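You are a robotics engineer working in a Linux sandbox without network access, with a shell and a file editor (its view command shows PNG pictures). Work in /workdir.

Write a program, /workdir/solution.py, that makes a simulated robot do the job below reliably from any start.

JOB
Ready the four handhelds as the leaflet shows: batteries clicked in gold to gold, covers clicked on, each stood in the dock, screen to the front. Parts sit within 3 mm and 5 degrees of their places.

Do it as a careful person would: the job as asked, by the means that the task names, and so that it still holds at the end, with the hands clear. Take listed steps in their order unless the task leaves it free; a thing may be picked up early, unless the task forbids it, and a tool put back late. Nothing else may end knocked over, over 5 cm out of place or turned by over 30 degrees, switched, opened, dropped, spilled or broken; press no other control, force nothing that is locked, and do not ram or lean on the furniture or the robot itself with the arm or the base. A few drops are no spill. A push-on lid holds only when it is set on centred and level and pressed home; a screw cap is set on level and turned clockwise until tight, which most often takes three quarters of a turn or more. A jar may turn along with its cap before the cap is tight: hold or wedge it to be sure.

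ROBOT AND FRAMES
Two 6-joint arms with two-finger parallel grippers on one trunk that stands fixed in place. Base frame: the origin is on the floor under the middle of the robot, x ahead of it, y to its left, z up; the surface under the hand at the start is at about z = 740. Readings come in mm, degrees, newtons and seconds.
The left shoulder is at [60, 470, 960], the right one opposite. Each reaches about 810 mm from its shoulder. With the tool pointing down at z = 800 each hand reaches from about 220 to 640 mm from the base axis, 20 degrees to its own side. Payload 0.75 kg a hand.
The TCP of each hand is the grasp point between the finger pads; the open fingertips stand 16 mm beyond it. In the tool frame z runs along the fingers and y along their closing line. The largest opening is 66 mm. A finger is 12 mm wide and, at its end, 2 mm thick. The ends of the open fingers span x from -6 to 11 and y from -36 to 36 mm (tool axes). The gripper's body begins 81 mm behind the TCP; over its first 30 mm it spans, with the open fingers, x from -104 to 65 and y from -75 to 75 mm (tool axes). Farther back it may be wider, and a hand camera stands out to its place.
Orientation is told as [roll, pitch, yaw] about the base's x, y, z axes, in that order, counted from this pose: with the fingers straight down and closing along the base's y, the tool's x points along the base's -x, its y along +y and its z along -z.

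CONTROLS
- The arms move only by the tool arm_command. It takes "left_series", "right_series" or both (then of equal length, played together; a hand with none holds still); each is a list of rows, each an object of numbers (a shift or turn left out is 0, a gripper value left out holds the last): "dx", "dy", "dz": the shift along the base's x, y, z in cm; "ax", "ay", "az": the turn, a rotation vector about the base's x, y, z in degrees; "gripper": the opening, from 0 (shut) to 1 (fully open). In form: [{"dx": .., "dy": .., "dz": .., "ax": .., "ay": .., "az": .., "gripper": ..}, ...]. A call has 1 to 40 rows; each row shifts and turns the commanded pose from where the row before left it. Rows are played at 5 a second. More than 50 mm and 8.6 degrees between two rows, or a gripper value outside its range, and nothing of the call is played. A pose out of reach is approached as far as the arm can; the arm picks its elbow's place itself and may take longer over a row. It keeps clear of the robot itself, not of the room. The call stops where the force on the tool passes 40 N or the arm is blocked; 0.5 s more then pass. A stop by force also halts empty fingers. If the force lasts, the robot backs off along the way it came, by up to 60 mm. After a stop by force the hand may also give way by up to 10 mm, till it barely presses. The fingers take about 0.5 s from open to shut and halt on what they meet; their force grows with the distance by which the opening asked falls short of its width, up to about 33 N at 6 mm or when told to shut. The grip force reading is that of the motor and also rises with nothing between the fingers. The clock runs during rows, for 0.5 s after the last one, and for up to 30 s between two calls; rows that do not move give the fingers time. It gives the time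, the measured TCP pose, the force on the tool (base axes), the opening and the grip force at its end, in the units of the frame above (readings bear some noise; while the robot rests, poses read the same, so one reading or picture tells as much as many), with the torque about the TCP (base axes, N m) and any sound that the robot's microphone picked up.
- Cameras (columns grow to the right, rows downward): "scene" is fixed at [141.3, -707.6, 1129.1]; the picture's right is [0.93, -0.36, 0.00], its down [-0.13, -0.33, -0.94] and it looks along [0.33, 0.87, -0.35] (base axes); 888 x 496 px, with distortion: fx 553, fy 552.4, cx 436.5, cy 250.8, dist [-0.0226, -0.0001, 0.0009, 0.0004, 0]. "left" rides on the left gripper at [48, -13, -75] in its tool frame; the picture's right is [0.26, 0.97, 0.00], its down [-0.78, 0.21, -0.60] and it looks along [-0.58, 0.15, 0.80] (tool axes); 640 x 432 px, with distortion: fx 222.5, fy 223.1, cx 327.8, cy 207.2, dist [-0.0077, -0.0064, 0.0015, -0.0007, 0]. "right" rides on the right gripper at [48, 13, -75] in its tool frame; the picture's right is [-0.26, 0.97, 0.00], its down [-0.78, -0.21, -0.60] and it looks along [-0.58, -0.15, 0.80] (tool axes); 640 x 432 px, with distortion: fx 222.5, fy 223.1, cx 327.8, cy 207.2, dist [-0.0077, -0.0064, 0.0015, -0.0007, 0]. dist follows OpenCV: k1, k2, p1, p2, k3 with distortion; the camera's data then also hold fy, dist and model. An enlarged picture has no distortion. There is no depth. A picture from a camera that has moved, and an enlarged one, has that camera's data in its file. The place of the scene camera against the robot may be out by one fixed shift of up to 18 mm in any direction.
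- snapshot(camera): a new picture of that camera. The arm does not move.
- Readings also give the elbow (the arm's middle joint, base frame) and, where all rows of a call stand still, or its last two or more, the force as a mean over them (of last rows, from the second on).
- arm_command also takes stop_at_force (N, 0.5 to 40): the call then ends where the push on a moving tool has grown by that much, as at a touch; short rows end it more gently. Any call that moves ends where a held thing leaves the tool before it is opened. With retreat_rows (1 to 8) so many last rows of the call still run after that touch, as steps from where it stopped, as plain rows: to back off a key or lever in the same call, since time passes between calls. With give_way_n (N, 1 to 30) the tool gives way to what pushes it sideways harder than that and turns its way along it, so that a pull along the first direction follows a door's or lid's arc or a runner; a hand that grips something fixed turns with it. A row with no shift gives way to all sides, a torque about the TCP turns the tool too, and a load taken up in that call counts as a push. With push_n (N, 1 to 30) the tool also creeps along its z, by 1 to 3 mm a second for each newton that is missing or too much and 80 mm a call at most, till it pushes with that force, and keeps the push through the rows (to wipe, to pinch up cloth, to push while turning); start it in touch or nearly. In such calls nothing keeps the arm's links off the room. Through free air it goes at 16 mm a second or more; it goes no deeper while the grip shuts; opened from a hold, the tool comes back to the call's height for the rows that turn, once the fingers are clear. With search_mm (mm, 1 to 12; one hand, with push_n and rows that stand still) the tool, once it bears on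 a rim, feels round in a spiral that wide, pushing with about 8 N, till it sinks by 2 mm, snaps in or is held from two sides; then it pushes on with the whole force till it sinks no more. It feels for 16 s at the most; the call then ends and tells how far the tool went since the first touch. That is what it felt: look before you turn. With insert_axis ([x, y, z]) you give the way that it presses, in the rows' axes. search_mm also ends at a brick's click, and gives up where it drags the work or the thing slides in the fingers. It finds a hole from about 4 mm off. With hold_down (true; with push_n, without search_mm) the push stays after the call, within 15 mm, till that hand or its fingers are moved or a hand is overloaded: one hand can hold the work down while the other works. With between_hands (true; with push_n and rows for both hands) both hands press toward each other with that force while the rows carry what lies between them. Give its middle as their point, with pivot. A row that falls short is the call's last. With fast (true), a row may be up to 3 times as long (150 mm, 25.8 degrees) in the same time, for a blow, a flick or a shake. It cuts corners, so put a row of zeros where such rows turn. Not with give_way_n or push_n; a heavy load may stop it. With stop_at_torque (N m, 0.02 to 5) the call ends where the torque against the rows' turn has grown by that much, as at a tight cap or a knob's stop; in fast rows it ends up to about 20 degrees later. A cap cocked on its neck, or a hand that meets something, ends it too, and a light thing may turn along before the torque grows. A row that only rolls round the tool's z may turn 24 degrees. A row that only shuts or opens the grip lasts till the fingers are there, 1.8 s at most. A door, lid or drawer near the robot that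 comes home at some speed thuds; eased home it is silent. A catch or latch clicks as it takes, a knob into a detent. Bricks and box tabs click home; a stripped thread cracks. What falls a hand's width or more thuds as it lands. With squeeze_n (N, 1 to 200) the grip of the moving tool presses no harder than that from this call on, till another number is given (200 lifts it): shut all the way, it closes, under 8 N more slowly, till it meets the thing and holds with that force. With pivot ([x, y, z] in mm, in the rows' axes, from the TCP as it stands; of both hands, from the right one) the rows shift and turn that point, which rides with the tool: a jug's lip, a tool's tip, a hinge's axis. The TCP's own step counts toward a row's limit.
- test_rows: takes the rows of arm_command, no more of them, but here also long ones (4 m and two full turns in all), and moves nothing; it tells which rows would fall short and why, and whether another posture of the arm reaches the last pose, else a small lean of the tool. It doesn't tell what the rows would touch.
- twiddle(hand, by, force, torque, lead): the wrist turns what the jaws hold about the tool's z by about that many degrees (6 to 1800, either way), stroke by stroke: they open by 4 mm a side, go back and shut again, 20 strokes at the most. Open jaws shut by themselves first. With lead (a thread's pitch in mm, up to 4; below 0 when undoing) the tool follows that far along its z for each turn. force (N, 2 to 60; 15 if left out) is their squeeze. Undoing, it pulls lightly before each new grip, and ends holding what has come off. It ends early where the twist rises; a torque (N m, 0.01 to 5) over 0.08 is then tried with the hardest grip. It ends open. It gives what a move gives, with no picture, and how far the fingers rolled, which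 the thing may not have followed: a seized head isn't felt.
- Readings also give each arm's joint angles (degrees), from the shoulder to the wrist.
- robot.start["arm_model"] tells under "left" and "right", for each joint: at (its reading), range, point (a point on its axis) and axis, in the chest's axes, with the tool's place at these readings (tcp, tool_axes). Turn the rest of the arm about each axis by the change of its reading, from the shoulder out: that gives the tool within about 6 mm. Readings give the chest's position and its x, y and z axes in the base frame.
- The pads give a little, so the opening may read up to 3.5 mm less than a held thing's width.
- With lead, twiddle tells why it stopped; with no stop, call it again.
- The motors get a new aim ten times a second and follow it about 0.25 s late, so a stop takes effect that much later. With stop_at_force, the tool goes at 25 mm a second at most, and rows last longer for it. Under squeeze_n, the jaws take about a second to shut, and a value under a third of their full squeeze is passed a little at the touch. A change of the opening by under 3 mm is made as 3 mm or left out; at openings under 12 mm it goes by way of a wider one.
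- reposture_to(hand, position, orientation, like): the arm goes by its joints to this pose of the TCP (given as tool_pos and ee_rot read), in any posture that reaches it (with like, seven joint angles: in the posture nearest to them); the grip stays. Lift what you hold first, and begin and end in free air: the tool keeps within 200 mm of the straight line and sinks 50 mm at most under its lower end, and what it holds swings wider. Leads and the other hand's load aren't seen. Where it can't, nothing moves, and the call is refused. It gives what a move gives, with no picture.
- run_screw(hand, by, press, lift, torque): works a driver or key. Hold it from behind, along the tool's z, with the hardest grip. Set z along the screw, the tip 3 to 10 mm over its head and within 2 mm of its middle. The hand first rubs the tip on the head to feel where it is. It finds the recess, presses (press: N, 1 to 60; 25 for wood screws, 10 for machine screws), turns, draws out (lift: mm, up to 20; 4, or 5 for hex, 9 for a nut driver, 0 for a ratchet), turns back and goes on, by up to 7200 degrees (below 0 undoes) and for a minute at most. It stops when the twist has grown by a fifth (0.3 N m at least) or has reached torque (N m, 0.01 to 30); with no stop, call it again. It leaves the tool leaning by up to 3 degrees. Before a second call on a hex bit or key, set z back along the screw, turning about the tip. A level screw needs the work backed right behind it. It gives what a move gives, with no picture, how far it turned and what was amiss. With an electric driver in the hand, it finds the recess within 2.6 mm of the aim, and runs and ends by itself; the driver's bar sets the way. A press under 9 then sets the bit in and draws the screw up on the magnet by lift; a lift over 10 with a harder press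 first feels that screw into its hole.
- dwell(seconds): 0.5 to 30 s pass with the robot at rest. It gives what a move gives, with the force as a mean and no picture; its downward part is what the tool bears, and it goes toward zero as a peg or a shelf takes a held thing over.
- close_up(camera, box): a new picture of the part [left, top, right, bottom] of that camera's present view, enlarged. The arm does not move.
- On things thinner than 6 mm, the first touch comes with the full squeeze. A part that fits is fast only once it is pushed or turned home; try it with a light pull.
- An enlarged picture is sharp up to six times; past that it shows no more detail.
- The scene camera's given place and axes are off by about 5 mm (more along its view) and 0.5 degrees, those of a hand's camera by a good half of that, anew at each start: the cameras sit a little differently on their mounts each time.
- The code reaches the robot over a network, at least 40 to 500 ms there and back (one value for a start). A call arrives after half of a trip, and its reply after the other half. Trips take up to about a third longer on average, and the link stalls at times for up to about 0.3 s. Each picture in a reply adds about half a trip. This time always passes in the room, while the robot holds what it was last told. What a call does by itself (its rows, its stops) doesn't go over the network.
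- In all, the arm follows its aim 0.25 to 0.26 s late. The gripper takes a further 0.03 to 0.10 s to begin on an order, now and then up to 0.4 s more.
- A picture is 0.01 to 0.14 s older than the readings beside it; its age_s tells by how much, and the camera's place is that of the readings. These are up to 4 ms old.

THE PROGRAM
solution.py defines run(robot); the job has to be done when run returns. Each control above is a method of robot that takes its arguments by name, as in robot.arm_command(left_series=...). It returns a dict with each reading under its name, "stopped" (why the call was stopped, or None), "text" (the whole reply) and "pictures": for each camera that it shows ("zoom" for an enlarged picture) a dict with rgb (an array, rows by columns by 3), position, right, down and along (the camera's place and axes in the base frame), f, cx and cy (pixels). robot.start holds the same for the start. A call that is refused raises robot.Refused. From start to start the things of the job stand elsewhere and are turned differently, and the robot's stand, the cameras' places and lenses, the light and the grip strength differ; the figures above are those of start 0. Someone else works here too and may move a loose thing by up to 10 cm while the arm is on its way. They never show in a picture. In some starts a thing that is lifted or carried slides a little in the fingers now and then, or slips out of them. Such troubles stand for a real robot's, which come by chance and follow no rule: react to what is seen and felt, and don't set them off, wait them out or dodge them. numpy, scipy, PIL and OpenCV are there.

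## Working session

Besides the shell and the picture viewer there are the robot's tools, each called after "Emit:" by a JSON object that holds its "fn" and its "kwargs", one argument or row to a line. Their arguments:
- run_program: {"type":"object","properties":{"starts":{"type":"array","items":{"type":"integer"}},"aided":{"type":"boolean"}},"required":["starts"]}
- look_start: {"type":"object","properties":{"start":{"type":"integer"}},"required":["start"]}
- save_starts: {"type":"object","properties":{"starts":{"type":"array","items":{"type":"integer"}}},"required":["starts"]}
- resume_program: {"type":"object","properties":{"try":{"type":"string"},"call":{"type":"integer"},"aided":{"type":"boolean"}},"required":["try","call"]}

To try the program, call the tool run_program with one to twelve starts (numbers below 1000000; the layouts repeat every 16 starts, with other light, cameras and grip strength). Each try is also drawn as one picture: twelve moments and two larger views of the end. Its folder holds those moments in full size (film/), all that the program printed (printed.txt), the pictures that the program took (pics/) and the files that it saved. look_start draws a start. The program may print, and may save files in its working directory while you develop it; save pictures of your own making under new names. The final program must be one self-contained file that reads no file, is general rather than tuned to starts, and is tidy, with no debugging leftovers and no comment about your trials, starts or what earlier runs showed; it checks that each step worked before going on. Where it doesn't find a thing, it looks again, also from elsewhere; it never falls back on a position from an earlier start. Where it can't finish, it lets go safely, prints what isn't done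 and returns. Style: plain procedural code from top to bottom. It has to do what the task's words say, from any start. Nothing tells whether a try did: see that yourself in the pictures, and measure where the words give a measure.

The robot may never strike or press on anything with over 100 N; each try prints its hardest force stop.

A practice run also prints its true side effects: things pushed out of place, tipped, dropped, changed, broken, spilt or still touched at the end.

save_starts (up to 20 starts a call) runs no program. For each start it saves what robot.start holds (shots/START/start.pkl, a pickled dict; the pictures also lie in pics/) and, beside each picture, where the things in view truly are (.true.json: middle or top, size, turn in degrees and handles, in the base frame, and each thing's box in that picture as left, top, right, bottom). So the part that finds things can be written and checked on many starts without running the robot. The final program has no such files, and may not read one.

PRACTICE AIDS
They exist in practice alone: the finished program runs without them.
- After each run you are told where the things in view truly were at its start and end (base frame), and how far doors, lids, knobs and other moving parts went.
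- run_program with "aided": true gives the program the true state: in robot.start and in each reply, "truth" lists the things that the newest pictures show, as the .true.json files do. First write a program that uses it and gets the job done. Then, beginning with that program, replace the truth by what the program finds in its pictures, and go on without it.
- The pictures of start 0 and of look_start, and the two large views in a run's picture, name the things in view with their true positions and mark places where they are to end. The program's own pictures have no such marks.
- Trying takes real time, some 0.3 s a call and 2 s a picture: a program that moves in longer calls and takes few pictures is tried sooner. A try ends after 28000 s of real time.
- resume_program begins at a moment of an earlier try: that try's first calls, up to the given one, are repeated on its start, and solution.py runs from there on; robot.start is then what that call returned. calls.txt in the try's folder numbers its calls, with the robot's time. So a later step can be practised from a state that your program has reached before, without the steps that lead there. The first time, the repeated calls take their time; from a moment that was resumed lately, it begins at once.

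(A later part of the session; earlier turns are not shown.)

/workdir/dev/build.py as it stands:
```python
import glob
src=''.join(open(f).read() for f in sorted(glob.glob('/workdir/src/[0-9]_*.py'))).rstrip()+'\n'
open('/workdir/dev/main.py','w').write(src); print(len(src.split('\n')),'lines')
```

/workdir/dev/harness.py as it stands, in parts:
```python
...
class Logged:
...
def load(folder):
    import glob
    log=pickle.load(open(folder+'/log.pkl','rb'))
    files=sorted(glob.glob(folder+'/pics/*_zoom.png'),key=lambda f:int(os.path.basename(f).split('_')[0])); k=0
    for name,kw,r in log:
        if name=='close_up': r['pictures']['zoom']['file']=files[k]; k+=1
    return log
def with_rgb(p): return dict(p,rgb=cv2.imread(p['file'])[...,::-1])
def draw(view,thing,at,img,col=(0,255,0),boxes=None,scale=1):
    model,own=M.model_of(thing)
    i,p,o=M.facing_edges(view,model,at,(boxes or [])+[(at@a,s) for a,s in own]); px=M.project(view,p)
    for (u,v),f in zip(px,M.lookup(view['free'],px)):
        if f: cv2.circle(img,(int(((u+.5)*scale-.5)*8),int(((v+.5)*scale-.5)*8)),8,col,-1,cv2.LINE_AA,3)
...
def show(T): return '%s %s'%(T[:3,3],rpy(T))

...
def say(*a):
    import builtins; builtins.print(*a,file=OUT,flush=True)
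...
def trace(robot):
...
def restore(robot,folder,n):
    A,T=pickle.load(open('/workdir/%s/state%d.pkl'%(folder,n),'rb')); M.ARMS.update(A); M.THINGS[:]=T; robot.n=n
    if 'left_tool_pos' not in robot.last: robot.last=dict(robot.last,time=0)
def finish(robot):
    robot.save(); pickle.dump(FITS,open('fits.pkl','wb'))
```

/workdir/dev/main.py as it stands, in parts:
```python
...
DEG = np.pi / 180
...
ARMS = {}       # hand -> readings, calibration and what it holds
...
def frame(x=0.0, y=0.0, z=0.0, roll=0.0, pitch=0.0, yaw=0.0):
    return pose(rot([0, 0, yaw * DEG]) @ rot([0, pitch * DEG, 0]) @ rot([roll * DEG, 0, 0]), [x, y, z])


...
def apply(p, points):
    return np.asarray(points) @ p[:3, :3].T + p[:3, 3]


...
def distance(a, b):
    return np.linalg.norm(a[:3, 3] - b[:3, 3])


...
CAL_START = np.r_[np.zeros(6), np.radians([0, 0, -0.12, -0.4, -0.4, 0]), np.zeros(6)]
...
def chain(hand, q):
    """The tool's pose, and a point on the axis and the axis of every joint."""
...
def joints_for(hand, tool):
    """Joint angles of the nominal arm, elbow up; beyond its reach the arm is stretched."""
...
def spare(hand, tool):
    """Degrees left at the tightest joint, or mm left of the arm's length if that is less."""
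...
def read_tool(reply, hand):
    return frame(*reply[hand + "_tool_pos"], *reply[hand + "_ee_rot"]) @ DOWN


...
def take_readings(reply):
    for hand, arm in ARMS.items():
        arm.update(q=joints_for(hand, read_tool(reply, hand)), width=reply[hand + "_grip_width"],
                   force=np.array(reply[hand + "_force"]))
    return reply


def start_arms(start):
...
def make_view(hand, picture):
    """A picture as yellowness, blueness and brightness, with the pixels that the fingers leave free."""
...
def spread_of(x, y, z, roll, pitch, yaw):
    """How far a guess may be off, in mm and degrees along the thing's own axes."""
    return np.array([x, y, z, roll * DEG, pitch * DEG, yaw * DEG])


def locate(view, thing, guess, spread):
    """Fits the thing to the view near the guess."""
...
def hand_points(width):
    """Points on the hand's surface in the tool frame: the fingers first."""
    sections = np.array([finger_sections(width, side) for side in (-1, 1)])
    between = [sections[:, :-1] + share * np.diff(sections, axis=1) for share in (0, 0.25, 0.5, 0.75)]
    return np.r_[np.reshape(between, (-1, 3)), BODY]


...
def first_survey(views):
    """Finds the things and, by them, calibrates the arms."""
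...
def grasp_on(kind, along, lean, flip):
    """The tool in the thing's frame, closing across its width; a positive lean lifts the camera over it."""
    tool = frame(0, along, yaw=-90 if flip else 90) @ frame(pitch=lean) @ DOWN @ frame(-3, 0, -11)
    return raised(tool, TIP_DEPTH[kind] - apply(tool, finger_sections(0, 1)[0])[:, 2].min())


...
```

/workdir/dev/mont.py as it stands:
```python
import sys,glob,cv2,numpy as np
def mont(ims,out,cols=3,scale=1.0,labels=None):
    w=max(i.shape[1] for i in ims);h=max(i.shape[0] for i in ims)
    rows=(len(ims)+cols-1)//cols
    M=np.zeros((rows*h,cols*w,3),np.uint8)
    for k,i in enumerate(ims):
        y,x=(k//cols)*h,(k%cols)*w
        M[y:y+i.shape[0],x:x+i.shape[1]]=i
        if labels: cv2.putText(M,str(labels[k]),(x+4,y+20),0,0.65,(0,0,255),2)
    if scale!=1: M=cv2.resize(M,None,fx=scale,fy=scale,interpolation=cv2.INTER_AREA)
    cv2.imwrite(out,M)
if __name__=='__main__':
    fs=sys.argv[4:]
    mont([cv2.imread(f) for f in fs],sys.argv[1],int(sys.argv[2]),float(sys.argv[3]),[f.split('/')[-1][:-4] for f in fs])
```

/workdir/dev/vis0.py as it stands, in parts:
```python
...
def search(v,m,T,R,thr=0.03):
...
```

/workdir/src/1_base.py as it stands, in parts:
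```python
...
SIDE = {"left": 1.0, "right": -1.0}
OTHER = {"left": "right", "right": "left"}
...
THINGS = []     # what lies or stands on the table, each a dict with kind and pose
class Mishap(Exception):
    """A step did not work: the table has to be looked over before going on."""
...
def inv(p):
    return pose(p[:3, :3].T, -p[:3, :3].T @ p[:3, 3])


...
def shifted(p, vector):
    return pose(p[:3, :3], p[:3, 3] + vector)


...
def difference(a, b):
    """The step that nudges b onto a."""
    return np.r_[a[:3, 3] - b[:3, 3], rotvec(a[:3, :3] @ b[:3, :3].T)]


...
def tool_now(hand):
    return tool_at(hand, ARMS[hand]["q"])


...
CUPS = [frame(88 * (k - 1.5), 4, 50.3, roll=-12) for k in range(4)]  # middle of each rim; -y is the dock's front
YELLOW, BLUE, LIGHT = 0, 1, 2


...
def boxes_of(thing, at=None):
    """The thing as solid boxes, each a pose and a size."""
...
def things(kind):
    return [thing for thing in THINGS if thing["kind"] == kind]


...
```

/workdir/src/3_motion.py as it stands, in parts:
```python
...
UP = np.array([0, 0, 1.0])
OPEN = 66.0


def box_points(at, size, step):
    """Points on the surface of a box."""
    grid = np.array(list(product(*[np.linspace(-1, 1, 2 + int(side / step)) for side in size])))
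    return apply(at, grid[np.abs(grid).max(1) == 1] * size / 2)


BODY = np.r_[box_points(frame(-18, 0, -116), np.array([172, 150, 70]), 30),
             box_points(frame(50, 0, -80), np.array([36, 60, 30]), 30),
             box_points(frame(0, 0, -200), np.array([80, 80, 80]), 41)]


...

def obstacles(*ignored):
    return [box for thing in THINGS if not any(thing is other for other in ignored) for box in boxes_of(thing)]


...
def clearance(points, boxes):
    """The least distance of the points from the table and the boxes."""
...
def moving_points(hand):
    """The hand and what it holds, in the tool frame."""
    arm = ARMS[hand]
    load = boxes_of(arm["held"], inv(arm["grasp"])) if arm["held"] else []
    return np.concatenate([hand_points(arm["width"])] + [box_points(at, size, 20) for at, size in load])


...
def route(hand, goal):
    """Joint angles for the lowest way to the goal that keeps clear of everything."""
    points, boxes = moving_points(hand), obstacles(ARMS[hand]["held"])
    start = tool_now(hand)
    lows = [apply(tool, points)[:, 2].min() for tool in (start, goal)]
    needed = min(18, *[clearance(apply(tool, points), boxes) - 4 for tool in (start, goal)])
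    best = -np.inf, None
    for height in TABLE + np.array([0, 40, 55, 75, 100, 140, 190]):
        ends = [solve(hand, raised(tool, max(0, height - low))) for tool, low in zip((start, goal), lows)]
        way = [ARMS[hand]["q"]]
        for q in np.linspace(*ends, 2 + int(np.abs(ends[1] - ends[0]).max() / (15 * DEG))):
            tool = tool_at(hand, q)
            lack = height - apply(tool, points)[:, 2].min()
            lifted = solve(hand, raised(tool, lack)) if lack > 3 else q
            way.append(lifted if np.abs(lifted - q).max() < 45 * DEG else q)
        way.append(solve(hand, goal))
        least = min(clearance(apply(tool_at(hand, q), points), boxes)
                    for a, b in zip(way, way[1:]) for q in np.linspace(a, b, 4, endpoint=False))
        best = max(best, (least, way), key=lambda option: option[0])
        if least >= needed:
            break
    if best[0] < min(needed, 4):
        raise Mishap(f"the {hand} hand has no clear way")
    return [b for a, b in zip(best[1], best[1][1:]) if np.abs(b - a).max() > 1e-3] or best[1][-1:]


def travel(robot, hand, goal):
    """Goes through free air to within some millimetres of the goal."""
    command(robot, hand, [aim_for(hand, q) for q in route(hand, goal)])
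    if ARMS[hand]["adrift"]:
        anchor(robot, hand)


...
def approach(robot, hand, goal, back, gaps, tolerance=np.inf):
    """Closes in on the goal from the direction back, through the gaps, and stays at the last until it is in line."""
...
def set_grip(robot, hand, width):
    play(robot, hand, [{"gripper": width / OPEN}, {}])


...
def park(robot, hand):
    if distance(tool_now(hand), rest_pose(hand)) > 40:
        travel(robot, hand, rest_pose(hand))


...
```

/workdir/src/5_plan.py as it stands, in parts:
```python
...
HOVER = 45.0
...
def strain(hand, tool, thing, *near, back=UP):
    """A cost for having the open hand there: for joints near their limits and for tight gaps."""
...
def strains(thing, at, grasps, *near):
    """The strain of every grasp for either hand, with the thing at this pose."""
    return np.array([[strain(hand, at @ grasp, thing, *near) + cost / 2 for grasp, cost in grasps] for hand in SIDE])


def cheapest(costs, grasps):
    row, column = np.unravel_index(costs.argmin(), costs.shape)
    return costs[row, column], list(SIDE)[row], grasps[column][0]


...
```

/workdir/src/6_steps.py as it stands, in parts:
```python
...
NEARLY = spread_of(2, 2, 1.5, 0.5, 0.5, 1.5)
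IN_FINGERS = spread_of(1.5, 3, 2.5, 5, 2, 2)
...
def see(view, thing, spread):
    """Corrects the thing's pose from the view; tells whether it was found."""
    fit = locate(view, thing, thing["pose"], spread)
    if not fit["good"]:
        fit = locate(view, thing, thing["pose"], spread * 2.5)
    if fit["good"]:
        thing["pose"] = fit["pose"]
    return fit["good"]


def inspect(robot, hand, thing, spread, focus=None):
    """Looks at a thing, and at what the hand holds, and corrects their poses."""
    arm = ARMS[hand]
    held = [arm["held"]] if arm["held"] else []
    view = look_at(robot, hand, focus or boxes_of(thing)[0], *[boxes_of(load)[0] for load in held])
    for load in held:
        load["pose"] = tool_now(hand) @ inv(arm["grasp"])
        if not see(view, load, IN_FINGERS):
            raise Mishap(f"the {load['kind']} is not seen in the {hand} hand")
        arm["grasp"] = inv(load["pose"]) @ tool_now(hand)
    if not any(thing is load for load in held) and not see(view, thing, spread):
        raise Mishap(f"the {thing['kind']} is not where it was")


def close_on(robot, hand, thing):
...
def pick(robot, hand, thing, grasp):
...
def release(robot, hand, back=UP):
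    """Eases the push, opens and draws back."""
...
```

```bash
cd /workdir && cat > dev/body.py <<'E'
import sys; sys.path.insert(0,'/workdir/dev')
from harness import *
import re
from scipy.optimize import minimize
out=pickle.load(open('/workdir/runs/022_start0/body.pkl','rb'))
ok=[];bad=[];edge=[]
for qs,t in out:
    m=re.search(r"row (\d+): the arm would meet the robot's body; short by ([\d.]+) mm and ([\d.]+)",t)
    if t.startswith('every'): ok+=list(qs[-3:])
    elif m:
        k=int(m.group(1)); ok+=list(qs[max(0,k-2):k]); bad.append(qs[k])
        a,b=[M.chain('left',q)[0] for q in qs[k-1:k+1]]
        edge.append(qs[k]+(qs[k-1]-qs[k])*min(1,float(m.group(2))/M.distance(a,b)))
print(len(ok),len(bad))
def pts(q):
    tool,p,_=M.chain('left',q)
    return tool,p[2],p[3]
if __name__=='__main__':
  for q in edge[:60]:
    tool,e,w=pts(q); b=M.apply(tool,M.hand_points(66)); k=np.argmin(np.hypot(b[:,0],b[:,1]))
    print('elbow',e.round(),'wrist',w.round(),'tcp',tool[:3,3].round(),'hand',b[k].round(),M.hand_points(66)[k].round())
E
python3 dev/body.py
```

```text
1392 108
elbow [ 107.  331. 1228.] wrist [ 175.  134. 1013.] tcp [240. 172. 828.] hand [113.  52. 921.] [-104.  -75. -151.]
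elbow [ 132.  221. 1123.] wrist [197.  -5. 936.] tcp [253. 105. 779.] hand [114.  27. 866.] [  68.   75. -151.]
elbow [ 125.  259. 1171.] wrist [ 206.   -3. 1048.] tcp [212.   1. 848.] hand [108. -19. 996.] [  68.   75. -151.]
elbow [  60.  455. 1265.] wrist [ 61. 356. 982.] tcp [223. 256. 923.] hand [110. 209. 966.] [ 68.  75. -81.]
elbow [ 106.  250. 1168.] wrist [154.  19. 983.] tcp [298.  77. 857.] hand [ 98.   8. 979.] [ -40.    0. -240.]
elbow [ 109.  232. 1145.] wrist [146.  55. 905.] tcp [279. 186. 834.] hand [ 95.  25. 869.] [  40.  -40. -240.]
elbow [ 194.  263. 1141.] wrist [297. 104. 908.] tcp [243. 264. 800.] hand [163. 129. 921.] [-104.  -75. -151.]
elbow [ 120.  319. 1219.] wrist [154. 235. 933.] tcp [271. 169. 785.] hand [156. 123. 918.] [  68.  -75. -151.]
elbow [ 122.  196. 1082.] wrist [ 186.  -89. 1016.] tcp [ 232. -144.  830.] hand [138. -51. 941.] [  39.  -75. -151.]
elbow [ 139.  306. 1206.] wrist [ 235.  105. 1005.] tcp [236. 103. 805.] hand [141.  18. 956.] [-104.  -75. -151.]
elbow [ 154.  326. 1213.] wrist [232. 206. 950.] tcp [228.  40. 839.] hand [148.  75. 934.] [ 68.  75. -81.]
elbow [ 239.  445. 1207.] wrist [315. 435. 917.] tcp [215. 313. 794.] hand [226. 275. 799.] [  9. -36.  14.]
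elbow [ 169.  372. 1228.] wrist [244. 304. 946.] tcp [212. 129. 855.] hand [182. 131. 829.] [ 9. 36. 14.]
elbow [ 130.  212. 1108.] wrist [ 205.  -61. 1007.] tcp [235. -83. 811.] hand [ 86. -81. 941.] [-104.  -75. -151.]
elbow [ 190.  222. 1082.] wrist [317. -23. 963.] tcp [213. -14. 793.] hand [169. -14. 915.] [ 68.  75. -81.]
elbow [ 115.  215. 1120.] wrist [ 173.  -55. 1002.] tcp [210. -22. 809.] hand [ 81.   7. 945.] [-104.  -50. -151.]
elbow [ 155.  282. 1181.] wrist [263.  70. 998.] tcp [226.  31. 805.] hand [145.  78. 895.] [ 68. -75. -81.]
elbow [ 113.  222. 1130.] wrist [151.  40. 895.] tcp [301. 154. 830.] hand [ 97.  19. 857.] [ -40.  -40. -240.]
elbow [ 119.  225. 1134.] wrist [153.  84. 871.] tcp [324. -18. 866.] hand [ 94.  63. 902.] [ -40.  -40. -240.]
elbow [ 149.  259. 1163.] wrist [245.  32. 993.] tcp [234. 103. 806.] hand [162.   4. 859.] [-75. -75. -81.]
elbow [  77.  420. 1261.] wrist [ 138.  246. 1025.] tcp [195. 256. 834.] hand [ 68. 156. 948.] [-104.   75. -151.]
elbow [ 154.  210. 1091.] wrist [246. -44. 961.] tcp [ 240. -125.  778.] hand [146. -83. 928.] [  68.   75. -151.]
elbow [  88.  258. 1179.] wrist [111.  82. 937.] tcp [305.  39. 914.] hand [ 62.  36. 956.] [  40.   40. -240.]
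elbow [  85.  416. 1260.] wrist [ 176.  218. 1053.] tcp [173. 219. 854.] hand [115. 136. 935.] [ 68. -75. -81.]
elbow [ 154.  217. 1104.] wrist [250. -40. 983.] tcp [238.   5. 788.] hand [159. -39. 866.] [-47. -75. -81.]
elbow [  92.  369. 1247.] wrist [130. 251. 974.] tcp [270. 181. 850.] hand [ 89. 134. 915.] [-104.   75. -151.]
elbow [ 150.  261. 1164.] wrist [214. 115. 909.] tcp [312. 252. 803.] hand [145. 105. 910.] [ -40.  -40. -240.]
elbow [ 128.  304. 1208.] wrist [ 223.   70. 1045.] tcp [215.  63. 846.] hand [135.   7. 932.] [ 68.  75. -81.]
elbow [ 114.  272. 1187.] wrist [171.  58. 984.] tcp [240. 183. 844.] hand [ 94.  52. 871.] [-104.  -75. -151.]
elbow [ 125.  226. 1132.] wrist [194. -31. 992.] tcp [237.  -6. 798.] hand [ 82. -48. 914.] [-104.   75. -151.]
elbow [ 142.  204. 1086.] wrist [226. -69. 995.] tcp [221. -55. 796.] hand [128. -27. 882.] [ 68.  75. -81.]
elbow [ 144.  312. 1208.] wrist [ 256.   99. 1029.] tcp [212.  97. 834.] hand [109.  65. 941.] [-104.  -75.  -81.]
elbow [ 123.  369. 1242.] wrist [215. 222. 997.] tcp [229. 234. 798.] hand [169. 107. 938.] [-104.   75. -151.]
elbow [ 135.  223. 1124.] wrist [213. -33. 987.] tcp [207. -83. 794.] hand [145. -30. 938.] [  68.    0. -151.]
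elbow [ 131.  293. 1199.] wrist [ 221.   67. 1022.] tcp [220. 112. 827.] hand [120.  72. 974.] [  68.  -75. -151.]
elbow [ 107.  284. 1199.] wrist [123. 219. 906.] tcp [271.  84. 895.] hand [105. 132. 837.] [  68.   75. -151.]
elbow [ 111.  355. 1239.] wrist [ 195.  166. 1022.] tcp [211. 180. 823.] hand [110. 121. 963.] [  68.  -75. -151.]
elbow [ 134.  292. 1197.] wrist [ 224.   75. 1010.] tcp [224.  35. 814.] hand [123.  48. 894.] [ 68. -75. -81.]
elbow [ 147.  300. 1199.] wrist [207. 182. 930.] tcp [290. 264. 768.] hand [132. 156. 818.] [-104.  -75. -151.]
elbow [ 116.  289. 1200.] wrist [175.  94. 979.] tcp [276.  77. 808.] hand [ 137.   44. 1009.] [ -40.  -40. -240.]
elbow [  95.  415. 1259.] wrist [ 191.  264. 1018.] tcp [208. 240. 821.] hand [154. 160. 908.] [ 68. -75. -81.]
elbow [ 100.  211. 1118.] wrist [ 142.  -69. 1017.] tcp [ 204. -101.  830.] hand [ 104.  -15. 1038.] [  40.   40. -240.]
elbow [ 144.  274. 1179.] wrist [238.  55. 997.] tcp [224.  68. 799.] hand [129.  51. 886.] [ 68. -75. -81.]
elbow [ 132.  352. 1233.] wrist [ 242.  170. 1021.] tcp [222. 185. 823.] hand [136.  92. 906.] [-104.  -75.  -81.]
elbow [ 140.  246. 1152.] wrist [193.  98. 897.] tcp [317. 237. 823.] hand [124.  98. 890.] [ -40.  -40. -240.]
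elbow [ 125.  214. 1114.] wrist [187. -28. 948.] tcp [292. -55. 780.] hand [120. -11. 951.] [  40.  -40. -240.]
elbow [ 127.  277. 1188.] wrist [200.  66. 988.] tcp [250. 136. 808.] hand [104.  35. 896.] [-104.  -75. -151.]
elbow [ 119.  308. 1212.] wrist [ 203.   78. 1039.] tcp [186. 107. 842.] hand [ 88.  21. 920.] [-104.   75.  -81.]
elbow [ 136.  283. 1190.] wrist [ 226.   62. 1009.] tcp [224.  59. 809.] hand [126.  80. 891.] [ 68.  75. -81.]
elbow [  82.  275. 1195.] wrist [ 109.   29. 1025.] tcp [196.  83. 853.] hand [ 34.  15. 926.] [-104.  -50. -151.]
elbow [ 130.  293. 1199.] wrist [212.  87. 996.] tcp [200.  55. 799.] hand [129.   3. 894.] [ 68. -75. -81.]
elbow [ 177.  325. 1203.] wrist [287. 189. 959.] tcp [223. 236. 776.] hand [166. 160. 864.] [ 68.  75. -81.]
elbow [ 154.  255. 1156.] wrist [255.  26. 990.] tcp [215. 130. 824.] hand [116.  31. 883.] [-104.  -75.  -81.]
elbow [ 115.  290. 1201.] wrist [ 188.   48. 1039.] tcp [216.  18. 843.] hand [ 95.  46. 976.] [  68.   75. -151.]
elbow [ 134.  267. 1177.] wrist [ 220.   33. 1011.] tcp [209.  22. 811.] hand [139.  32. 880.] [ 68.  30. -65.]
elbow [ 134.  210. 1102.] wrist [210. -58. 990.] tcp [236.  -3. 799.] hand [116. -32. 933.] [  68.   75. -151.]
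elbow [ 100.  258. 1177.] wrist [142.  32. 984.] tcp [263.   3. 827.] hand [ 87.  25. 993.] [   0.   40. -240.]
elbow [ 125.  345. 1232.] wrist [ 224.  155. 1021.] tcp [225. 154. 821.] hand [106. 106. 902.] [-104.  -75.  -81.]
elbow [ 119.  251. 1166.] wrist [174.  51. 950.] tcp [258. 167. 811.] hand [110.  23. 946.] [  40.  -40. -240.]
elbow [ 157.  308. 1200.] wrist [269. 118. 997.] tcp [218. 146. 806.] hand [141. 134. 909.] [ 68.  75. -81.]
```

```bash
cd /workdir && cat > dev/body2.py <<'E'
import sys; sys.path.insert(0,'/workdir/dev')
from body import *
HP=M.hand_points(66)
def P(q):
    tool,e,w=pts(q); return M.apply(tool,HP),np.linspace(e,w,6)
okp=[P(q) for q in ok]; ep=[P(q) for q in edge]
A=np.array([p[0] for p in okp]); E=np.array([p[0] for p in ep])
# occupancy of allowed hand points in x-z for |y|<100, and y 100..300
for lo,hi in((-100,100),(100,200),(200,330),(330,500)):
    p=A.reshape(-1,3); p=p[(p[:,1]>lo)&(p[:,1]<hi)]
    print(lo,hi,[(z,int(p[(p[:,2]>z)&(p[:,2]<=z+20),0].min(initial=999))) for z in range(720,1100,20)])
F=np.array([p[1] for p in okp]).reshape(-1,3)
print('forearm',[(y,int(F[(F[:,1]>y)&(F[:,1]<=y+40),0].min(initial=999))) for y in range(-120,300,40)])
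E
python3 dev/body2.py
```

```text
1392 108
-100 100 [(720, 215), (740, 173), (760, 156), (780, 154), (800, 134), (820, 105), (840, 10), (860, -35), (880, -51), (900, -40), (920, -53), (940, -63), (960, -97), (980, -78), (1000, -93), (1020, -76), (1040, -92), (1060, -45), (1080, -51)]
100 200 [(720, 259), (740, 229), (760, 178), (780, 155), (800, 96), (820, 84), (840, 71), (860, 80), (880, -9), (900, -10), (920, -27), (940, -40), (960, -72), (980, -66), (1000, -70), (1020, -75), (1040, -83), (1060, -90), (1080, -63)]
200 330 [(720, 154), (740, 149), (760, 177), (780, 139), (800, 122), (820, 59), (840, 3), (860, -25), (880, -40), (900, -54), (920, -54), (940, -47), (960, -31), (980, -37), (1000, -54), (1020, -87), (1040, -82), (1060, -65), (1080, -60)]
330 500 [(720, 184), (740, 169), (760, 155), (780, 140), (800, 153), (820, 73), (840, 43), (860, 11), (880, -12), (900, 16), (920, 32), (940, 8), (960, -9), (980, -56), (1000, 1), (1020, -12), (1040, 8), (1060, 20), (1080, 27)]
forearm [(-120, 92), (-80, -37), (-40, -27), (0, -2), (40, -40), (80, -43), (120, -32), (160, -28), (200, -15), (240, -26), (280, -11)]
```

View /workdir/runs/021_start9/film/11_248s.png

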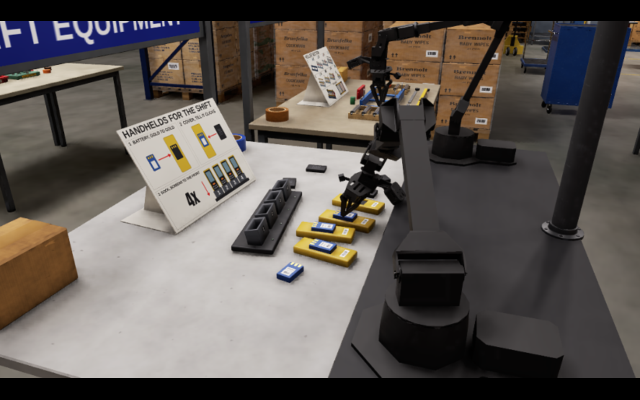

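```bash
cd /workdir && cat >> dev/body2.py <<'E'
def sd(P,a,c):
    dx=P[...,0]-a; dz=P[...,2]-c
    return (np.hypot(np.maximum(dx,0),np.maximum(dz,0))+np.minimum(np.maximum(dx,dz),0)).min(-1)
res=[]
for a in range(150,260,5):
  for c in range(760,860,5):
    e=sd(E,a,c); res.append((e.std(),a,c,e.mean()))
for r in sorted(res)[:6]:
    _,a,c,m=r; e=sd(E,a,c); o=sd(A,a,c); print(r,np.percentile(e,[0,10,50,90,100]),np.percentile(o,[0,1,3,10]))
log=load('/workdir/runs/021_start9'); q=M.joints_for('left',M.read_tool(log[139][2],'left')); T=M.chain('left',q)[0]
print(sd(M.apply(T,HP),a,c))
_,a,c,m=sorted(res)[0]
e=sd(E,a,c)
for k in np.argsort(-e)[:12]:
    d=np.hypot(np.maximum(E[k][:,0]-a,0),np.maximum(E[k][:,2]-c,0)); print(round(e[k]),HP[d.argmin()],E[k][d.argmin()], M.inv(M.chain('left',edge[k])[0])[:3,2])
E
python3 dev/body2.py | tail -19
```

```text
(np.float64(10.151136044648819), 195, 845, np.float64(-19.127876880735524)) [-52.4 -36.7 -15.3 -12.1  -5.7] [-53.  -35.5 -20.7  -8.9]
(np.float64(10.151136044648819), 200, 850, np.float64(-24.127876880735524)) [-57.4 -41.7 -20.3 -17.1 -10.7] [-58.  -40.5 -25.7 -13.9]
(np.float64(10.151136044648819), 205, 855, np.float64(-29.127876880735524)) [-62.4 -46.7 -25.3 -22.1 -15.7] [-63.  -45.5 -30.7 -18.9]
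(np.float64(10.15113604464882), 185, 835, np.float64(-9.127876880735526)) [-42.4 -26.7  -5.3  -2.1   4.3] [-43.  -25.5 -10.7   1.1]
(np.float64(10.15113604464882), 190, 840, np.float64(-14.127876880735528)) [-47.4 -31.7 -10.3  -7.1  -0.7] [-48.  -30.5 -15.7  -3.9]
(np.float64(10.18394002309963), 180, 830, np.float64(-4.082792396730393)) [-37.4 -21.7  -0.3   2.9   9.3] [-38.  -20.5  -5.7   6.5]
-10.414452352657946
-6 [ -2.  -33.   14.5] [162.2  27.9 839.4] [ 0.1  0.  -1. ]
-6 [ -2.  -33.   14.5] [178.8 186.2 838.8] [ 0.  0. -1.]
-9 [ -2.  -33.   14.5] [179.1 109.9 836.6] [ 0.5  0.1 -0.9]
-9 [ -2.  -33.   14.5] [182.4 -56.1 835.6] [ 0.3 -0.2 -0.9]
-11 [-2.  33.  14.5] [178.8 -37.4 834.1] [-0.1  0.3 -0.9]
-11 [ 21. -57. -33.] [191.6 152.1 826.4] [-0.3  0.6 -0.8]
-11 [-2.  33.  14.5] [181.5 132.2 833.9] [ 0.7  0.2 -0.7]
-11 [-13. -35. -17.] [ 192.3 -144.8  838.2] [-0.2  0.3 -0.9]
-12 [-19.  57. -33.] [190.4 -52.9 815.9] [ 0.1 -0.2 -1. ]
-12 [ 21. -57. -33.] [190.9 -49.8 794.1] [ 0. -0. -1.]
-12 [-2.  33.  14.5] [183.7 155.1 830.3] [ 0.8  0.  -0.6]
-12 [ 9.  33.  14.5] [189.3  32.7 822.4] [ 0.  -0.2 -1. ]
```

```bash
cd /workdir && cat > /tmp/h.py <<'E'
import sys; sys.path.insert(0,'/workdir/dev')
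from harness import *
from itertools import product
from main import frame,DEG
for h in M.SIDE: M.ARMS[h]={'cal':M.CAL_START.copy()}
OVER=frame(pitch=180)
res=[]
for x,y,z,turn,tilt,roll in product((330,400),(-60,0,60),(900,960),(-30,0,30),(-30,-15,0,15,30),(-90,-45,0,45,90)):
    H=frame(x,y,z,yaw=turn)@frame(roll=90+tilt)@OVER@frame(yaw=roll)
    a=[min(M.spare('left',H@M.grasp_on('handheld',0,l,f)) for l in (-15,0,15)) for f in (False,True)]
    b=min(min(M.spare('right',H@OVER@M.grasp_on('handheld',50,l,True)@frame(z=d)) for d in (0,-70)) for l in (0,-20))
    res.append((x,y,z,turn,tilt,roll,*a,b))
R=np.array(res)
for k in (6,7):
    m=np.minimum(R[:,k],R[:,8]); print((m>15).sum(),len(m)); print(R[np.argsort(-m)[:8]])
s=(R[:,5]==0)&(R[:,1]==0)&(R[:,0]==330)&(R[:,2]==900); print(R[s])
E
python3 /tmp/h.py
```

```text
95 900
[[330.    0.  960.    0.   15.   45.   34.2  33.2  36.2]
 [400.    0.  960.    0.   15.    0.   33.2  35.3  34.9]
 [400.    0.  960.    0.    0.   45.   33.6  33.2  33.2]
 [330.   60.  960.    0.    0.   45.   32.8  32.   36.6]
 [400.  -60.  960.    0.   15.   45.   31.8  32.5  33.3]
 [330.   60.  960.    0.   15.   45.   40.4  39.3  31.2]
 [400.  -60.  960.    0.   15.    0.   31.   30.2  33.6]
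 [330.   60.  900.    0.    0.   45.   30.7  29.9  30.5]]
121 900
[[400.    0.  960.    0.   15.    0.   33.2  35.3  34.9]
 [330.   60.  960.    0.   15.    0.   22.9  34.   36.1]
 [400.    0.  960.    0.    0.   45.   33.6  33.2  33.2]
 [330.    0.  960.    0.   15.   45.   34.2  33.2  36.2]
 [330.    0.  960.    0.    0.    0.   16.4  32.7  34. ]
 [400.  -60.  960.    0.   15.   45.   31.8  32.5  33.3]
 [330.   60.  960.    0.    0.   45.   32.8  32.   36.6]
 [330.   60.  960.    0.   15.   45.   40.4  39.3  31.2]]
[[330.    0.  900.  -30.  -30.    0.   -2.7  -3.5  -4.7]
 [330.    0.  900.  -30.  -15.    0.    5.7   4.8  -7.3]
 [330.    0.  900.  -30.    0.    0.   14.1  13.2  -4.8]
 [330.    0.  900.  -30.   15.    0.   22.2  21.3  -4.8]
 [330.    0.  900.  -30.   30.    0.   29.1  28.4  -4.8]
 [330.    0.  900.    0.  -30.    0.    4.1   3.1  26.7]
 [330.    0.  900.    0.  -15.    0.   10.   12.5  26.5]
 [330.    0.  900.    0.    0.    0.   11.5  22.5  35.9]
 [330.    0.  900.    0.   15.    0.   17.   28.9  31.4]
 [330.    0.  900.    0.   30.    0.   24.9  24.6  13.7]
 [330.    0.  900.   30.  -30.    0.   -4.9  -4.9  37. ]
 [330.    0.  900.   30.  -15.    0.   -4.9  -4.8  33.6]
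 [330.    0.  900.   30.    0.    0.   -4.9  -4.8  27.9]
 [330.    0.  900.   30.   15.    0.   -4.9  -4.8  18.3]
 [330.    0.  900.   30.   30.    0.   -4.8  -4.7   7.2]]
```

```bash
cd /workdir && python3 - <<'E'
import re
def sub(f,a,b):
    s=open(f).read(); assert s.count(a)==1,(f,a,s.count(a)); open(f,'w').write(s.replace(a,b))
sub('src/1_base.py','''YELLOW, BLUE, LIGHT = 0, 1, 2
''','''OVER = frame(pitch=180)                                              # turns a handheld over about its length
SLOTS = [cup @ frame(z=34, roll=90) @ OVER for cup in CUPS]          # a handheld that stands in the cup
YELLOW, BLUE, LIGHT = 0, 1, 2
''')
sub('src/3_motion.py','''def obstacles(*ignored):
    return [box for thing in THINGS if not any(thing is other for other in ignored) for box in boxes_of(thing)]
''','''def obstacles(*ignored):
    return [DECK] + [box for thing in THINGS if not any(thing is other for other in ignored) for box in boxes_of(thing)]
''')
sub('src/3_motion.py','''OPEN = 66.0
''','''OPEN = 66.0
DECK = (frame(-6, 0, 744), np.array([400, 1400, 200.0]))     # the robot's own base, with the margin that it keeps
''')
sub('src/3_motion.py','''    points, boxes = moving_points(hand), obstacles(ARMS[hand]["held"])
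    start''','''    points, other = moving_points(hand), tool_now(OTHER[hand])
    boxes = obstacles(ARMS[hand]["held"]) + [(other @ at, size) for at, size in BODY_BOXES]
    start''')
sub('src/3_motion.py','''BODY = np.r_[box_points(frame(-18, 0, -116), np.array([172, 150, 70]), 30),
             box_points(frame(50, 0, -80), np.array([36, 60, 30]), 30),
             box_points(frame(0, 0, -200), np.array([80, 80, 80]), 41)]
''','''BODY_BOXES = [(frame(-18, 0, -116), np.array([172, 150, 70])), (frame(50, 0, -80), np.array([36, 60, 30])),
              (frame(0, 0, -200), np.array([80, 80, 80]))]
BODY = np.concatenate([box_points(at, size, 30) for at, size in BODY_BOXES])
''')
sub('src/6_steps.py','''    if fit["good"]:
        thing["pose"] = fit["pose"]
    return fit["good"]
''','''    if fit["good"]:
        thing["pose"] = fit["pose"]
        for hand, arm in ARMS.items():
            if arm["held"] is thing:
                arm["grasp"] = inv(thing["pose"]) @ tool_now(hand)
    return fit["good"]
''')
sub('src/6_steps.py','''        arm["grasp"] = inv(load["pose"]) @ tool_now(hand)
''','')
open('src/5_plan.py','a').write('''def handheld_grasps(alongs, leans, flips):
    """Grasps of a handheld from its back and from its screen, each with a cost."""
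    return [(face @ grasp_on("handheld", along, lean, flip), (lean / 14) ** 2 + abs(along - alongs[0]) / 5)
            for face in (frame(), OVER) for along in alongs for lean in leans for flip in flips]


LIFTING = handheld_grasps((0, -15), (0, -12, 12, -24, 24, 34), (False, True))
DOCKING = handheld_grasps((48,), (0, -10, -20, -30), (True,))
INSERTION = 62.0


def face_of(grasp):
    return -np.sign(grasp[2, 2])


def slot_strains(handheld, slot):
    """The strain of every docking grasp for either hand in this slot."""
    at = things("dock")[0]["pose"] @ slot
    return np.array([[strain(hand, at @ grasp, handheld, back=at[:3, 1] * INSERTION / HOVER) + cost / 2
                      + 100 * (spare(hand, at @ grasp @ frame(z=-HOVER)) < 3) for grasp, cost in DOCKING] for hand in SIDE])


def plan_meeting(giver, given, taken, handheld):
    """Where a handheld can pass from one grasp to another, upright between the hands."""
    s, options = SIDE[giver], []
    for x, y, z, turn, tilt, roll in product((330, 390), (0, -50, 50), (915, 960), (0, -15, 15), (0, 15, 30), (0, -45, 45)):
        at = frame(x, y, z, yaw=turn) @ frame(roll=90 + s * tilt) @ frame(pitch=180 * (s * face_of(given) > 0), yaw=roll)
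        tools = [(hand, at @ grasp @ frame(z=z)) for hand, grasp in ((giver, given), (OTHER[giver], taken)) for z in (0, -70)]
        room = min(spare(hand, tool) for hand, tool in tools)
        options.append((max(0, 26 - room) + (z - 915 + abs(roll) + abs(y) / 2 + abs(turn)) / 25, room, at, tools))
    for _, room, at, tools in sorted(options, key=lambda option: option[0]):
        if room > 10 and all(clearance(apply(tool, hand_points(OPEN)), obstacles(handheld)) > 22 for _, tool in tools):
            return at
    return None


def ways_to_dock(handheld, at, puts):
    """The cheapest way, as cost, hand and grasp to pick up, hand and grasp to dock, from this pose on the table."""
    cost, hand, grasp = cheapest(strains(handheld, at, DOCKING) + puts, DOCKING)
    ways = [(cost, hand, grasp, hand, grasp)]
    takes = strains(handheld, at, LIFTING)
    hidden_face = np.array([0 if face_of(grasp) * at[2, 2] < 0 else np.inf for grasp, _ in DOCKING])
    for k, giver in enumerate(SIDE):
        i, j = takes[k].argmin(), (puts[1 - k] + hidden_face).argmin()
        ways.append((takes[k, i] + (puts[1 - k] + hidden_face)[j] + 5, giver, LIFTING[i][0], OTHER[giver], DOCKING[j][0]))
    return min(ways, key=lambda way: way[0])


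def plan_handheld():
    lying = [handheld for handheld in things("handheld") if handheld.get("slot") is None]
    taken = [handheld.get("slot") for handheld in things("handheld")]
    puts = {k: slot_strains(lying[0], slot) for k, slot in enumerate(SLOTS) if k not in taken}
    options = [(*ways_to_dock(handheld, handheld["pose"], put), handheld, k) for handheld in lying for k, put in puts.items()]
    best = min(options, key=lambda option: option[0])
    if not np.isfinite(best[0]):
        raise Mishap("no handheld can be brought to the dock")
    return best[1:]


''')
open('src/6_steps.py','a').write('''IN_OTHER_HAND = spread_of(8, 8, 8, 3, 3, 3)


def hand_over(robot, giver, grasp):
    """The other hand takes the handheld by this grasp."""
    taker, handheld = OTHER[giver], ARMS[giver]["held"]
    meeting = plan_meeting(giver, ARMS[giver]["grasp"], grasp, handheld)
    if meeting is None:
        raise Mishap("the hands cannot meet")
    travel(robot, giver, meeting @ ARMS[giver]["grasp"])
    set_grip(robot, taker, OPEN)
    travel(robot, taker, handheld["pose"] @ grasp @ frame(z=-65))
    for spread, gaps, tolerance in ((IN_OTHER_HAND, (50, 38, 32), np.inf), (NEARLY, (28, 26), 1.5)):
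        inspect(robot, taker, handheld, spread)
        goal = handheld["pose"] @ grasp
        approach(robot, taker, goal, -goal[:3, 2], gaps, tolerance)
    approach(robot, taker, goal, -goal[:3, 2], (16, 7, 0))
    close_on(robot, taker, handheld)
    release(robot, giver, -tool_now(giver)[:3, 2])
    park(robot, giver)
    inspect(robot, taker, handheld, IN_FINGERS)


def dock(robot, hand, k):
    """Stands the held handheld in a cup of the dock."""
    arm, handheld, base = ARMS[hand], ARMS[hand]["held"], things("dock")[0]
    up = (base["pose"] @ SLOTS[k])[:3, 1]
    travel(robot, hand, shifted(base["pose"] @ SLOTS[k] @ arm["grasp"], up * (INSERTION + 10)))
    for spread, gaps, tolerance in ((spread_of(6, 6, 6, 2, 2, 2), (58, 52), np.inf), (NEARLY, (48, 45), 1.5)):
        inspect(robot, hand, base, spread)
        goal = base["pose"] @ SLOTS[k] @ arm["grasp"]
        approach(robot, hand, goal, up, gaps, tolerance)
    for gap in (36, 27, 18, 9, 2, -2, -4):
        approach(robot, hand, goal, up, (gap,))
    inspect(robot, hand, base, NEARLY)
    print("   slot", difference(handheld["pose"], base["pose"] @ SLOTS[k]))
    release(robot, hand, -goal[:3, 2])
    handheld["slot"] = k
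    inspect(robot, hand, handheld, NEARLY)
    inspect(robot, hand, base, NEARLY)
    print("   slot", inv(base["pose"] @ SLOTS[k]) @ handheld["pose"])


def move_handheld(robot):
    picker, first, docker, second, handheld, k = plan_handheld()
    pick(robot, picker, handheld, first)
    if docker != picker:
        hand_over(robot, picker, second)
    dock(robot, docker, k)


''')
E
python3 dev/build.py; ls runs/021_start4/state*; cat > solution.py <<'E'
import sys; sys.path.insert(0,'/workdir/dev')
from harness import *
import harness as H
def run(robot):
    robot=Logged(robot); trace(robot)
    try:
        restore(robot,'runs/021_start4',419)
        while any(h.get('slot') is None for h in M.things('handheld')): M.move_handheld(robot)
    except Exception: say(traceback.format_exc()); print('failed',robot.n)
    finally: finish(robot)
E
cat > /tmp/t.py <<'E'
import sys; sys.path.insert(0,'/workdir/dev')
from harness import *
A,T=pickle.load(open('/workdir/runs/021_start4/state419.pkl','rb')); M.ARMS.update(A); M.THINGS[:]=T
for t in T: print(t['kind'],show(t['pose']),t['parts'])
t0=time.time(); p=M.plan_handheld(); print(time.time()-t0,p[0],show(p[1]),p[2],show(p[3]),show(p[4]['pose']),p[5])
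t0=time.time(); print(show(M.plan_meeting(p[0],p[1],p[3],p[4])),time.time()-t0)
E
python3 /tmp/t.py
```

```text
1217 lines
runs/021_start4/state124.pkl
runs/021_start4/state148.pkl
runs/021_start4/state181.pkl
runs/021_start4/state224.pkl
runs/021_start4/state269.pkl
runs/021_start4/state293.pkl
runs/021_start4/state32.pkl
runs/021_start4/state351.pkl
runs/021_start4/state376.pkl
runs/021_start4/state419.pkl
runs/021_start4/state65.pkl
runs/021_start4/state93.pkl
handheld [293.1  39.8 750.9] [  0.2   0.2 -88.2] ['battery', 'cover']
handheld [ 282.2 -109.4  750.8] [ -0.   -0.1 -86.9] ['battery', 'cover']
handheld [273.9 124.5 751.1] [ -0.5  -0.1 -82.1] ['battery', 'cover']
handheld [288.5 218.1 750.3] [ -0.5  -0.  -91.4] ['battery', 'cover']
dock [503.3  74.3 749. ] [  0.    0.  103.2] []
0.5679259300231934 right [-0.  48.9 13.2] [180.  20.  90.] right [-0.  48.9 13.2] [180.  20.  90.] [ 282.2 -109.4  750.8] [ -0.   -0.1 -86.9] 0Traceback (most recent call last):
  File "/tmp/t.py", line 6, in <module>
    t0=time.time(); print(show(M.plan_meeting(p[0],p[1],p[3],p[4])),time.time()-t0)
                          ~~~~^^^^^^^^^^^^^^^^^^^^^^^^^^^^^^^^^^^^^
  File "/workdir/dev/harness.py", line 38, in show
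    def show(T): return '%s %s'%(T[:3,3],rpy(T))
                                 ~^^^^^^
TypeError: 'NoneType' object is not subscriptable
```

```bash
cd /workdir && grep -h "^dock" runs/021_*/trace.txt; python3 - <<'E'
import pickle
L=pickle.load(open('/workdir/dev/layouts.pkl','rb'))
for k,v in (L.items() if isinstance(L,dict) else enumerate(L)):
    print(k,[ (t['centre'],t['yaw']) if isinstance(t,dict) else t for t in v if 'dock' in str(t)])
E
```

```text
dock [497.  -12.6 749. ] [  0.    0.  -97.6] true [492.0, -13.0, 771.0] yaw -98.0 tilt 0
dock [503.3  74.3 749. ] [  0.    0.  103.2] true [507.0, 63.0, 771.0] yaw -77.0 tilt 0
dock [568.2  -4.4 749. ] [  0.    0.  -85.8] true [560.0, 0.0, 771.0] yaw -86.0 tilt 0
dock [510.4 -18.3 749. ] [  0.    0.  -82.9] true [513.0, -15.0, 771.0] yaw -83.0 tilt 0
0 [([588.0, 170.0, 771.0], 107.0)]
1 [([492.0, -13.0, 771.0], -98.0)]
2 [([557.0, 74.0, 771.0], -105.0)]
3 [([534.0, -3.0, 771.0], -93.0)]
4 [([507.0, 63.0, 771.0], -77.0)]
5 [([560.0, 0.0, 771.0], -86.0)]
6 [([544.0, 43.0, 771.0], -103.0)]
7 [([536.0, 6.0, 771.0], -103.0)]
8 [([475.0, -6.0, 771.0], -95.0)]
9 [([513.0, -15.0, 771.0], -83.0)]
10 [([517.0, -97.0, 771.0], -84.0)]
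11 [([539.0, 2.0, 771.0], -103.0)]
12 [([643.0, 102.0, 771.0], -102.0)]
13 [([593.0, -52.0, 771.0], -94.0)]
14 [([485.0, 69.0, 771.0], -91.0)]
15 [([490.0, -78.0, 771.0], -86.0)]
```

View /workdir/runs/021_start4/film.png

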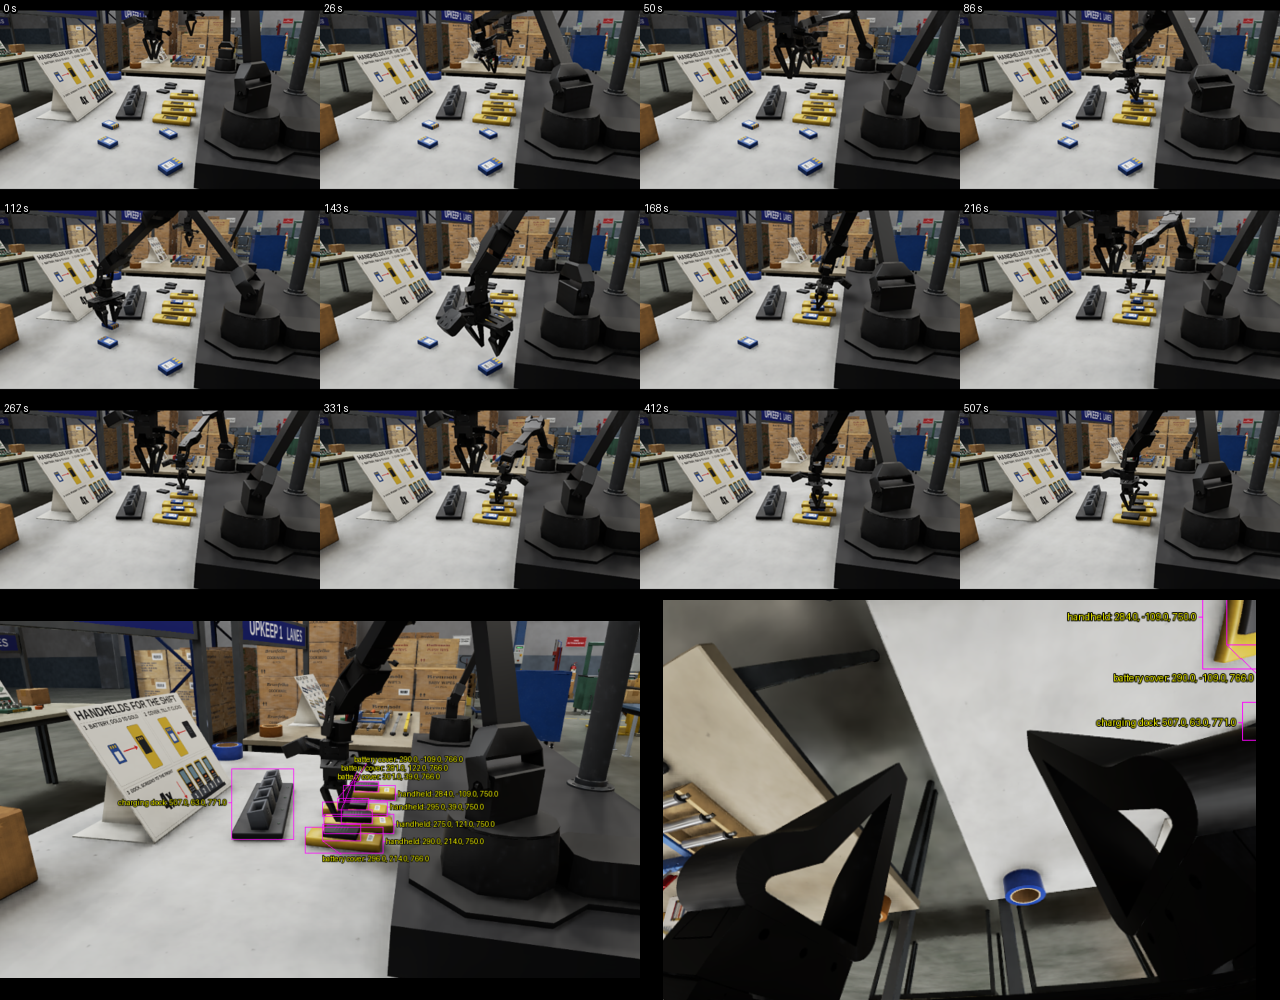

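```bash
cd /workdir && cat dev/s1.py; cat > /tmp/s.py <<'E'
import sys; sys.path.insert(0,'/workdir/dev')
from harness import *
folder=sys.argv[1]
log=load(folder)
st=dict(log[0][2]); M.start_arms(st)
views=[]
for name,kw,r in log[1:]:
    if name=='close_up':
        views.append(M.make_view(kw['camera'],with_rgb(r['pictures']['zoom'])))
        if len(views)==14: break
    else: M.take_readings(r)
conf0=M.confirm
def conf(views):
    for t in M.things('dock'): print('supposed',show(t['pose']))
    conf0(views)
M.confirm=conf
M.first_survey(views)
d=M.things('dock')[0]; print(show(d['pose']))
pickle.dump((views,M.ARMS,M.THINGS),open('/tmp/sv.pkl','wb'))
tr=[t for t in st['truth'] if 'dock' in t['name']][0]
T=M.frame(*tr['centre'][:2],749,yaw=tr['yaw'])
M.THINGS.clear()
ims=[]
for v in views:
    f=[M.locate(v,d,g,M.spread_of(3,3,2,.5,.5,1.5)) for g in (d['pose'],T)]
    print(v['hand'],['%d/%.2f %s'%(x['count'],x['share'],x['pose'][:3,3]) for x in f])
    img=np.clip(np.exp(v['image'][...,2])/3,0,255).astype(np.uint8); img=cv2.cvtColor((255*(img/255.)**.6).astype(np.uint8),cv2.COLOR_GRAY2BGR)
    draw(v,d,f[1]['pose'],img); 
    if f[0]['count']+f[1]['count']>40: ims.append(img)
for k,i in enumerate(ims): cv2.imwrite('/tmp/d%02d.png'%k,i)
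E
rm -f /tmp/d??.png; python3 /tmp/s.py runs/021_start4; python3 dev/mont.py /tmp/m.png 3 0.8 /tmp/d??.png
```

```text
from harness import *
folder=sys.argv[1]; s=int(folder.split('start')[1]); L=pickle.load(open('/workdir/dev/layouts.pkl','rb'))[s%16]
NAME={'handheld':'handheld','battery':'battery','cover':'battery cover','dock':'charging dock'}
log=load(folder); M.start_arms(log[0][2]); views=[]; files=[]
for name,kw,r in log[1:]:
    if name=='close_up': views.append(M.make_view(kw['camera'],with_rgb(r['pictures']['zoom']))); files.append(r['pictures']['zoom']['file'])
    else: M.take_readings(r)
def report(full=True):
    for t in M.THINGS:
        c=min([x for x in L if x['name']==NAME[t['kind']]],key=lambda x:np.hypot(*(np.array(x['centre'][:2])-t['pose'][:2,3])))
        ss=[x for v in views for x in v['sightings'] if x['thing'] is t]
        m=180 if t['kind']=='cover' else 360
        if full: print('  ',t['kind'],t['pose'][:2,3],'err',t['pose'][:2,3]-c['centre'][:2],'%.1f'%((M.heading(t['pose'])-c['yaw']+m/2)%m-m/2),[int(x['merit']) for x in ss])
    for h in M.SIDE: c=M.ARMS[h]['cal']; print(h,c[:6]/M.DEG,c[6:12]/M.DEG*10,c[12:15],c[15:]/M.DEG*10,M.ARMS[h]['mount shift'])
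t0=time.time()
M.first_survey(views)
print('all',time.time()-t0,[len(v['sightings']) for v in views]); report()
if len(sys.argv)>2:
    ims=[]
    for v,f in zip(views,files):
        im=cv2.imread(f); im[~v['free']]//=2
        for x in v['sightings']: draw(v,x['thing'],v['camera']@x['local'],im)
        cv2.imwrite('/tmp/v%02d.png'%len(ims),im); ims.append(im)
supposed [488.3 135.9 749. ] [  0.    0.  -77.5]
supposed [504.2  77.  749. ] [  0.   0. 102.]
[503.3  74.3 749. ] [  0.    0.  103.2]
left ['0/0.00 [503.3  74.3 749. ]', '0/0.00 [507.  63. 749.]']
left ['0/0.00 [503.3  74.3 749. ]', '0/0.00 [507.  63. 749.]']
left ['170/0.72 [502.4  75.3 747. ]', '125/0.53 [506.2  58.7 747.9]']
left ['60/0.38 [504.1  72.2 749.4]', '62/0.36 [506.3  54.5 751.3]']
left ['126/0.66 [505.2  66.1 748.2]', '147/0.68 [505.   65.7 748.6]']
left ['203/0.58 [504.9  74.6 750.2]', '308/0.80 [506.4  66.3 749.6]']
left ['0/0.00 [503.3  74.3 749. ]', '0/0.00 [507.  63. 749.]']
right ['0/0.00 [503.3  74.3 749. ]', '0/0.00 [507.  63. 749.]']
right ['0/0.00 [503.3  74.3 749. ]', '0/0.00 [507.  63. 749.]']
right ['75/0.87 [503.   77.3 749.5]', '105/0.90 [506.5  65.3 748.8]']
right ['47/0.39 [504.7  68.2 747.8]', '109/0.81 [506.6  66.1 749.4]']
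right ['71/0.68 [505.4  64.5 748.8]', '102/0.88 [506.7  64.6 748.6]']
right ['111/0.46 [503.   72.9 750.5]', '193/0.69 [504.7  64.6 750.8]']
right ['50/0.93 [504.4  70.7 746.8]', '50/0.96 [504.8  64.1 749.6]']
```

```bash
cd /workdir && cat > solution.py <<'E'
import sys; sys.path.insert(0,'/workdir/dev')
from harness import *
import harness as H
def run(robot):
    robot=Logged(robot); trace(robot)
    try:
        restore(robot,'runs/021_start4',419)
        M.things('dock')[0]['pose']=M.frame(506,65.5,749,yaw=-77)
        while any(h.get('slot') is None for h in M.things('handheld')): M.move_handheld(robot)
    except Exception: say(traceback.format_exc()); print('failed',robot.n)
    finally: finish(robot)
E
sed -i "s/^for t in T: print/M.things('dock')[0]['pose']=M.frame(506,65.5,749,yaw=-77)\nfor t in T: print/" /tmp/t.py; python3 /tmp/t.py | tail -2
```

```text
0.5631232261657715 left [ 0.  3. 11.] [-180.    0.  -90.] right [  0.  45. -11.] [-0.  0. 90.] [293.1  39.8 750.9] [  0.2   0.2 -88.2] 3
[330.   0. 915.] [ 75.   0. 180.] 0.10198664665222168
```

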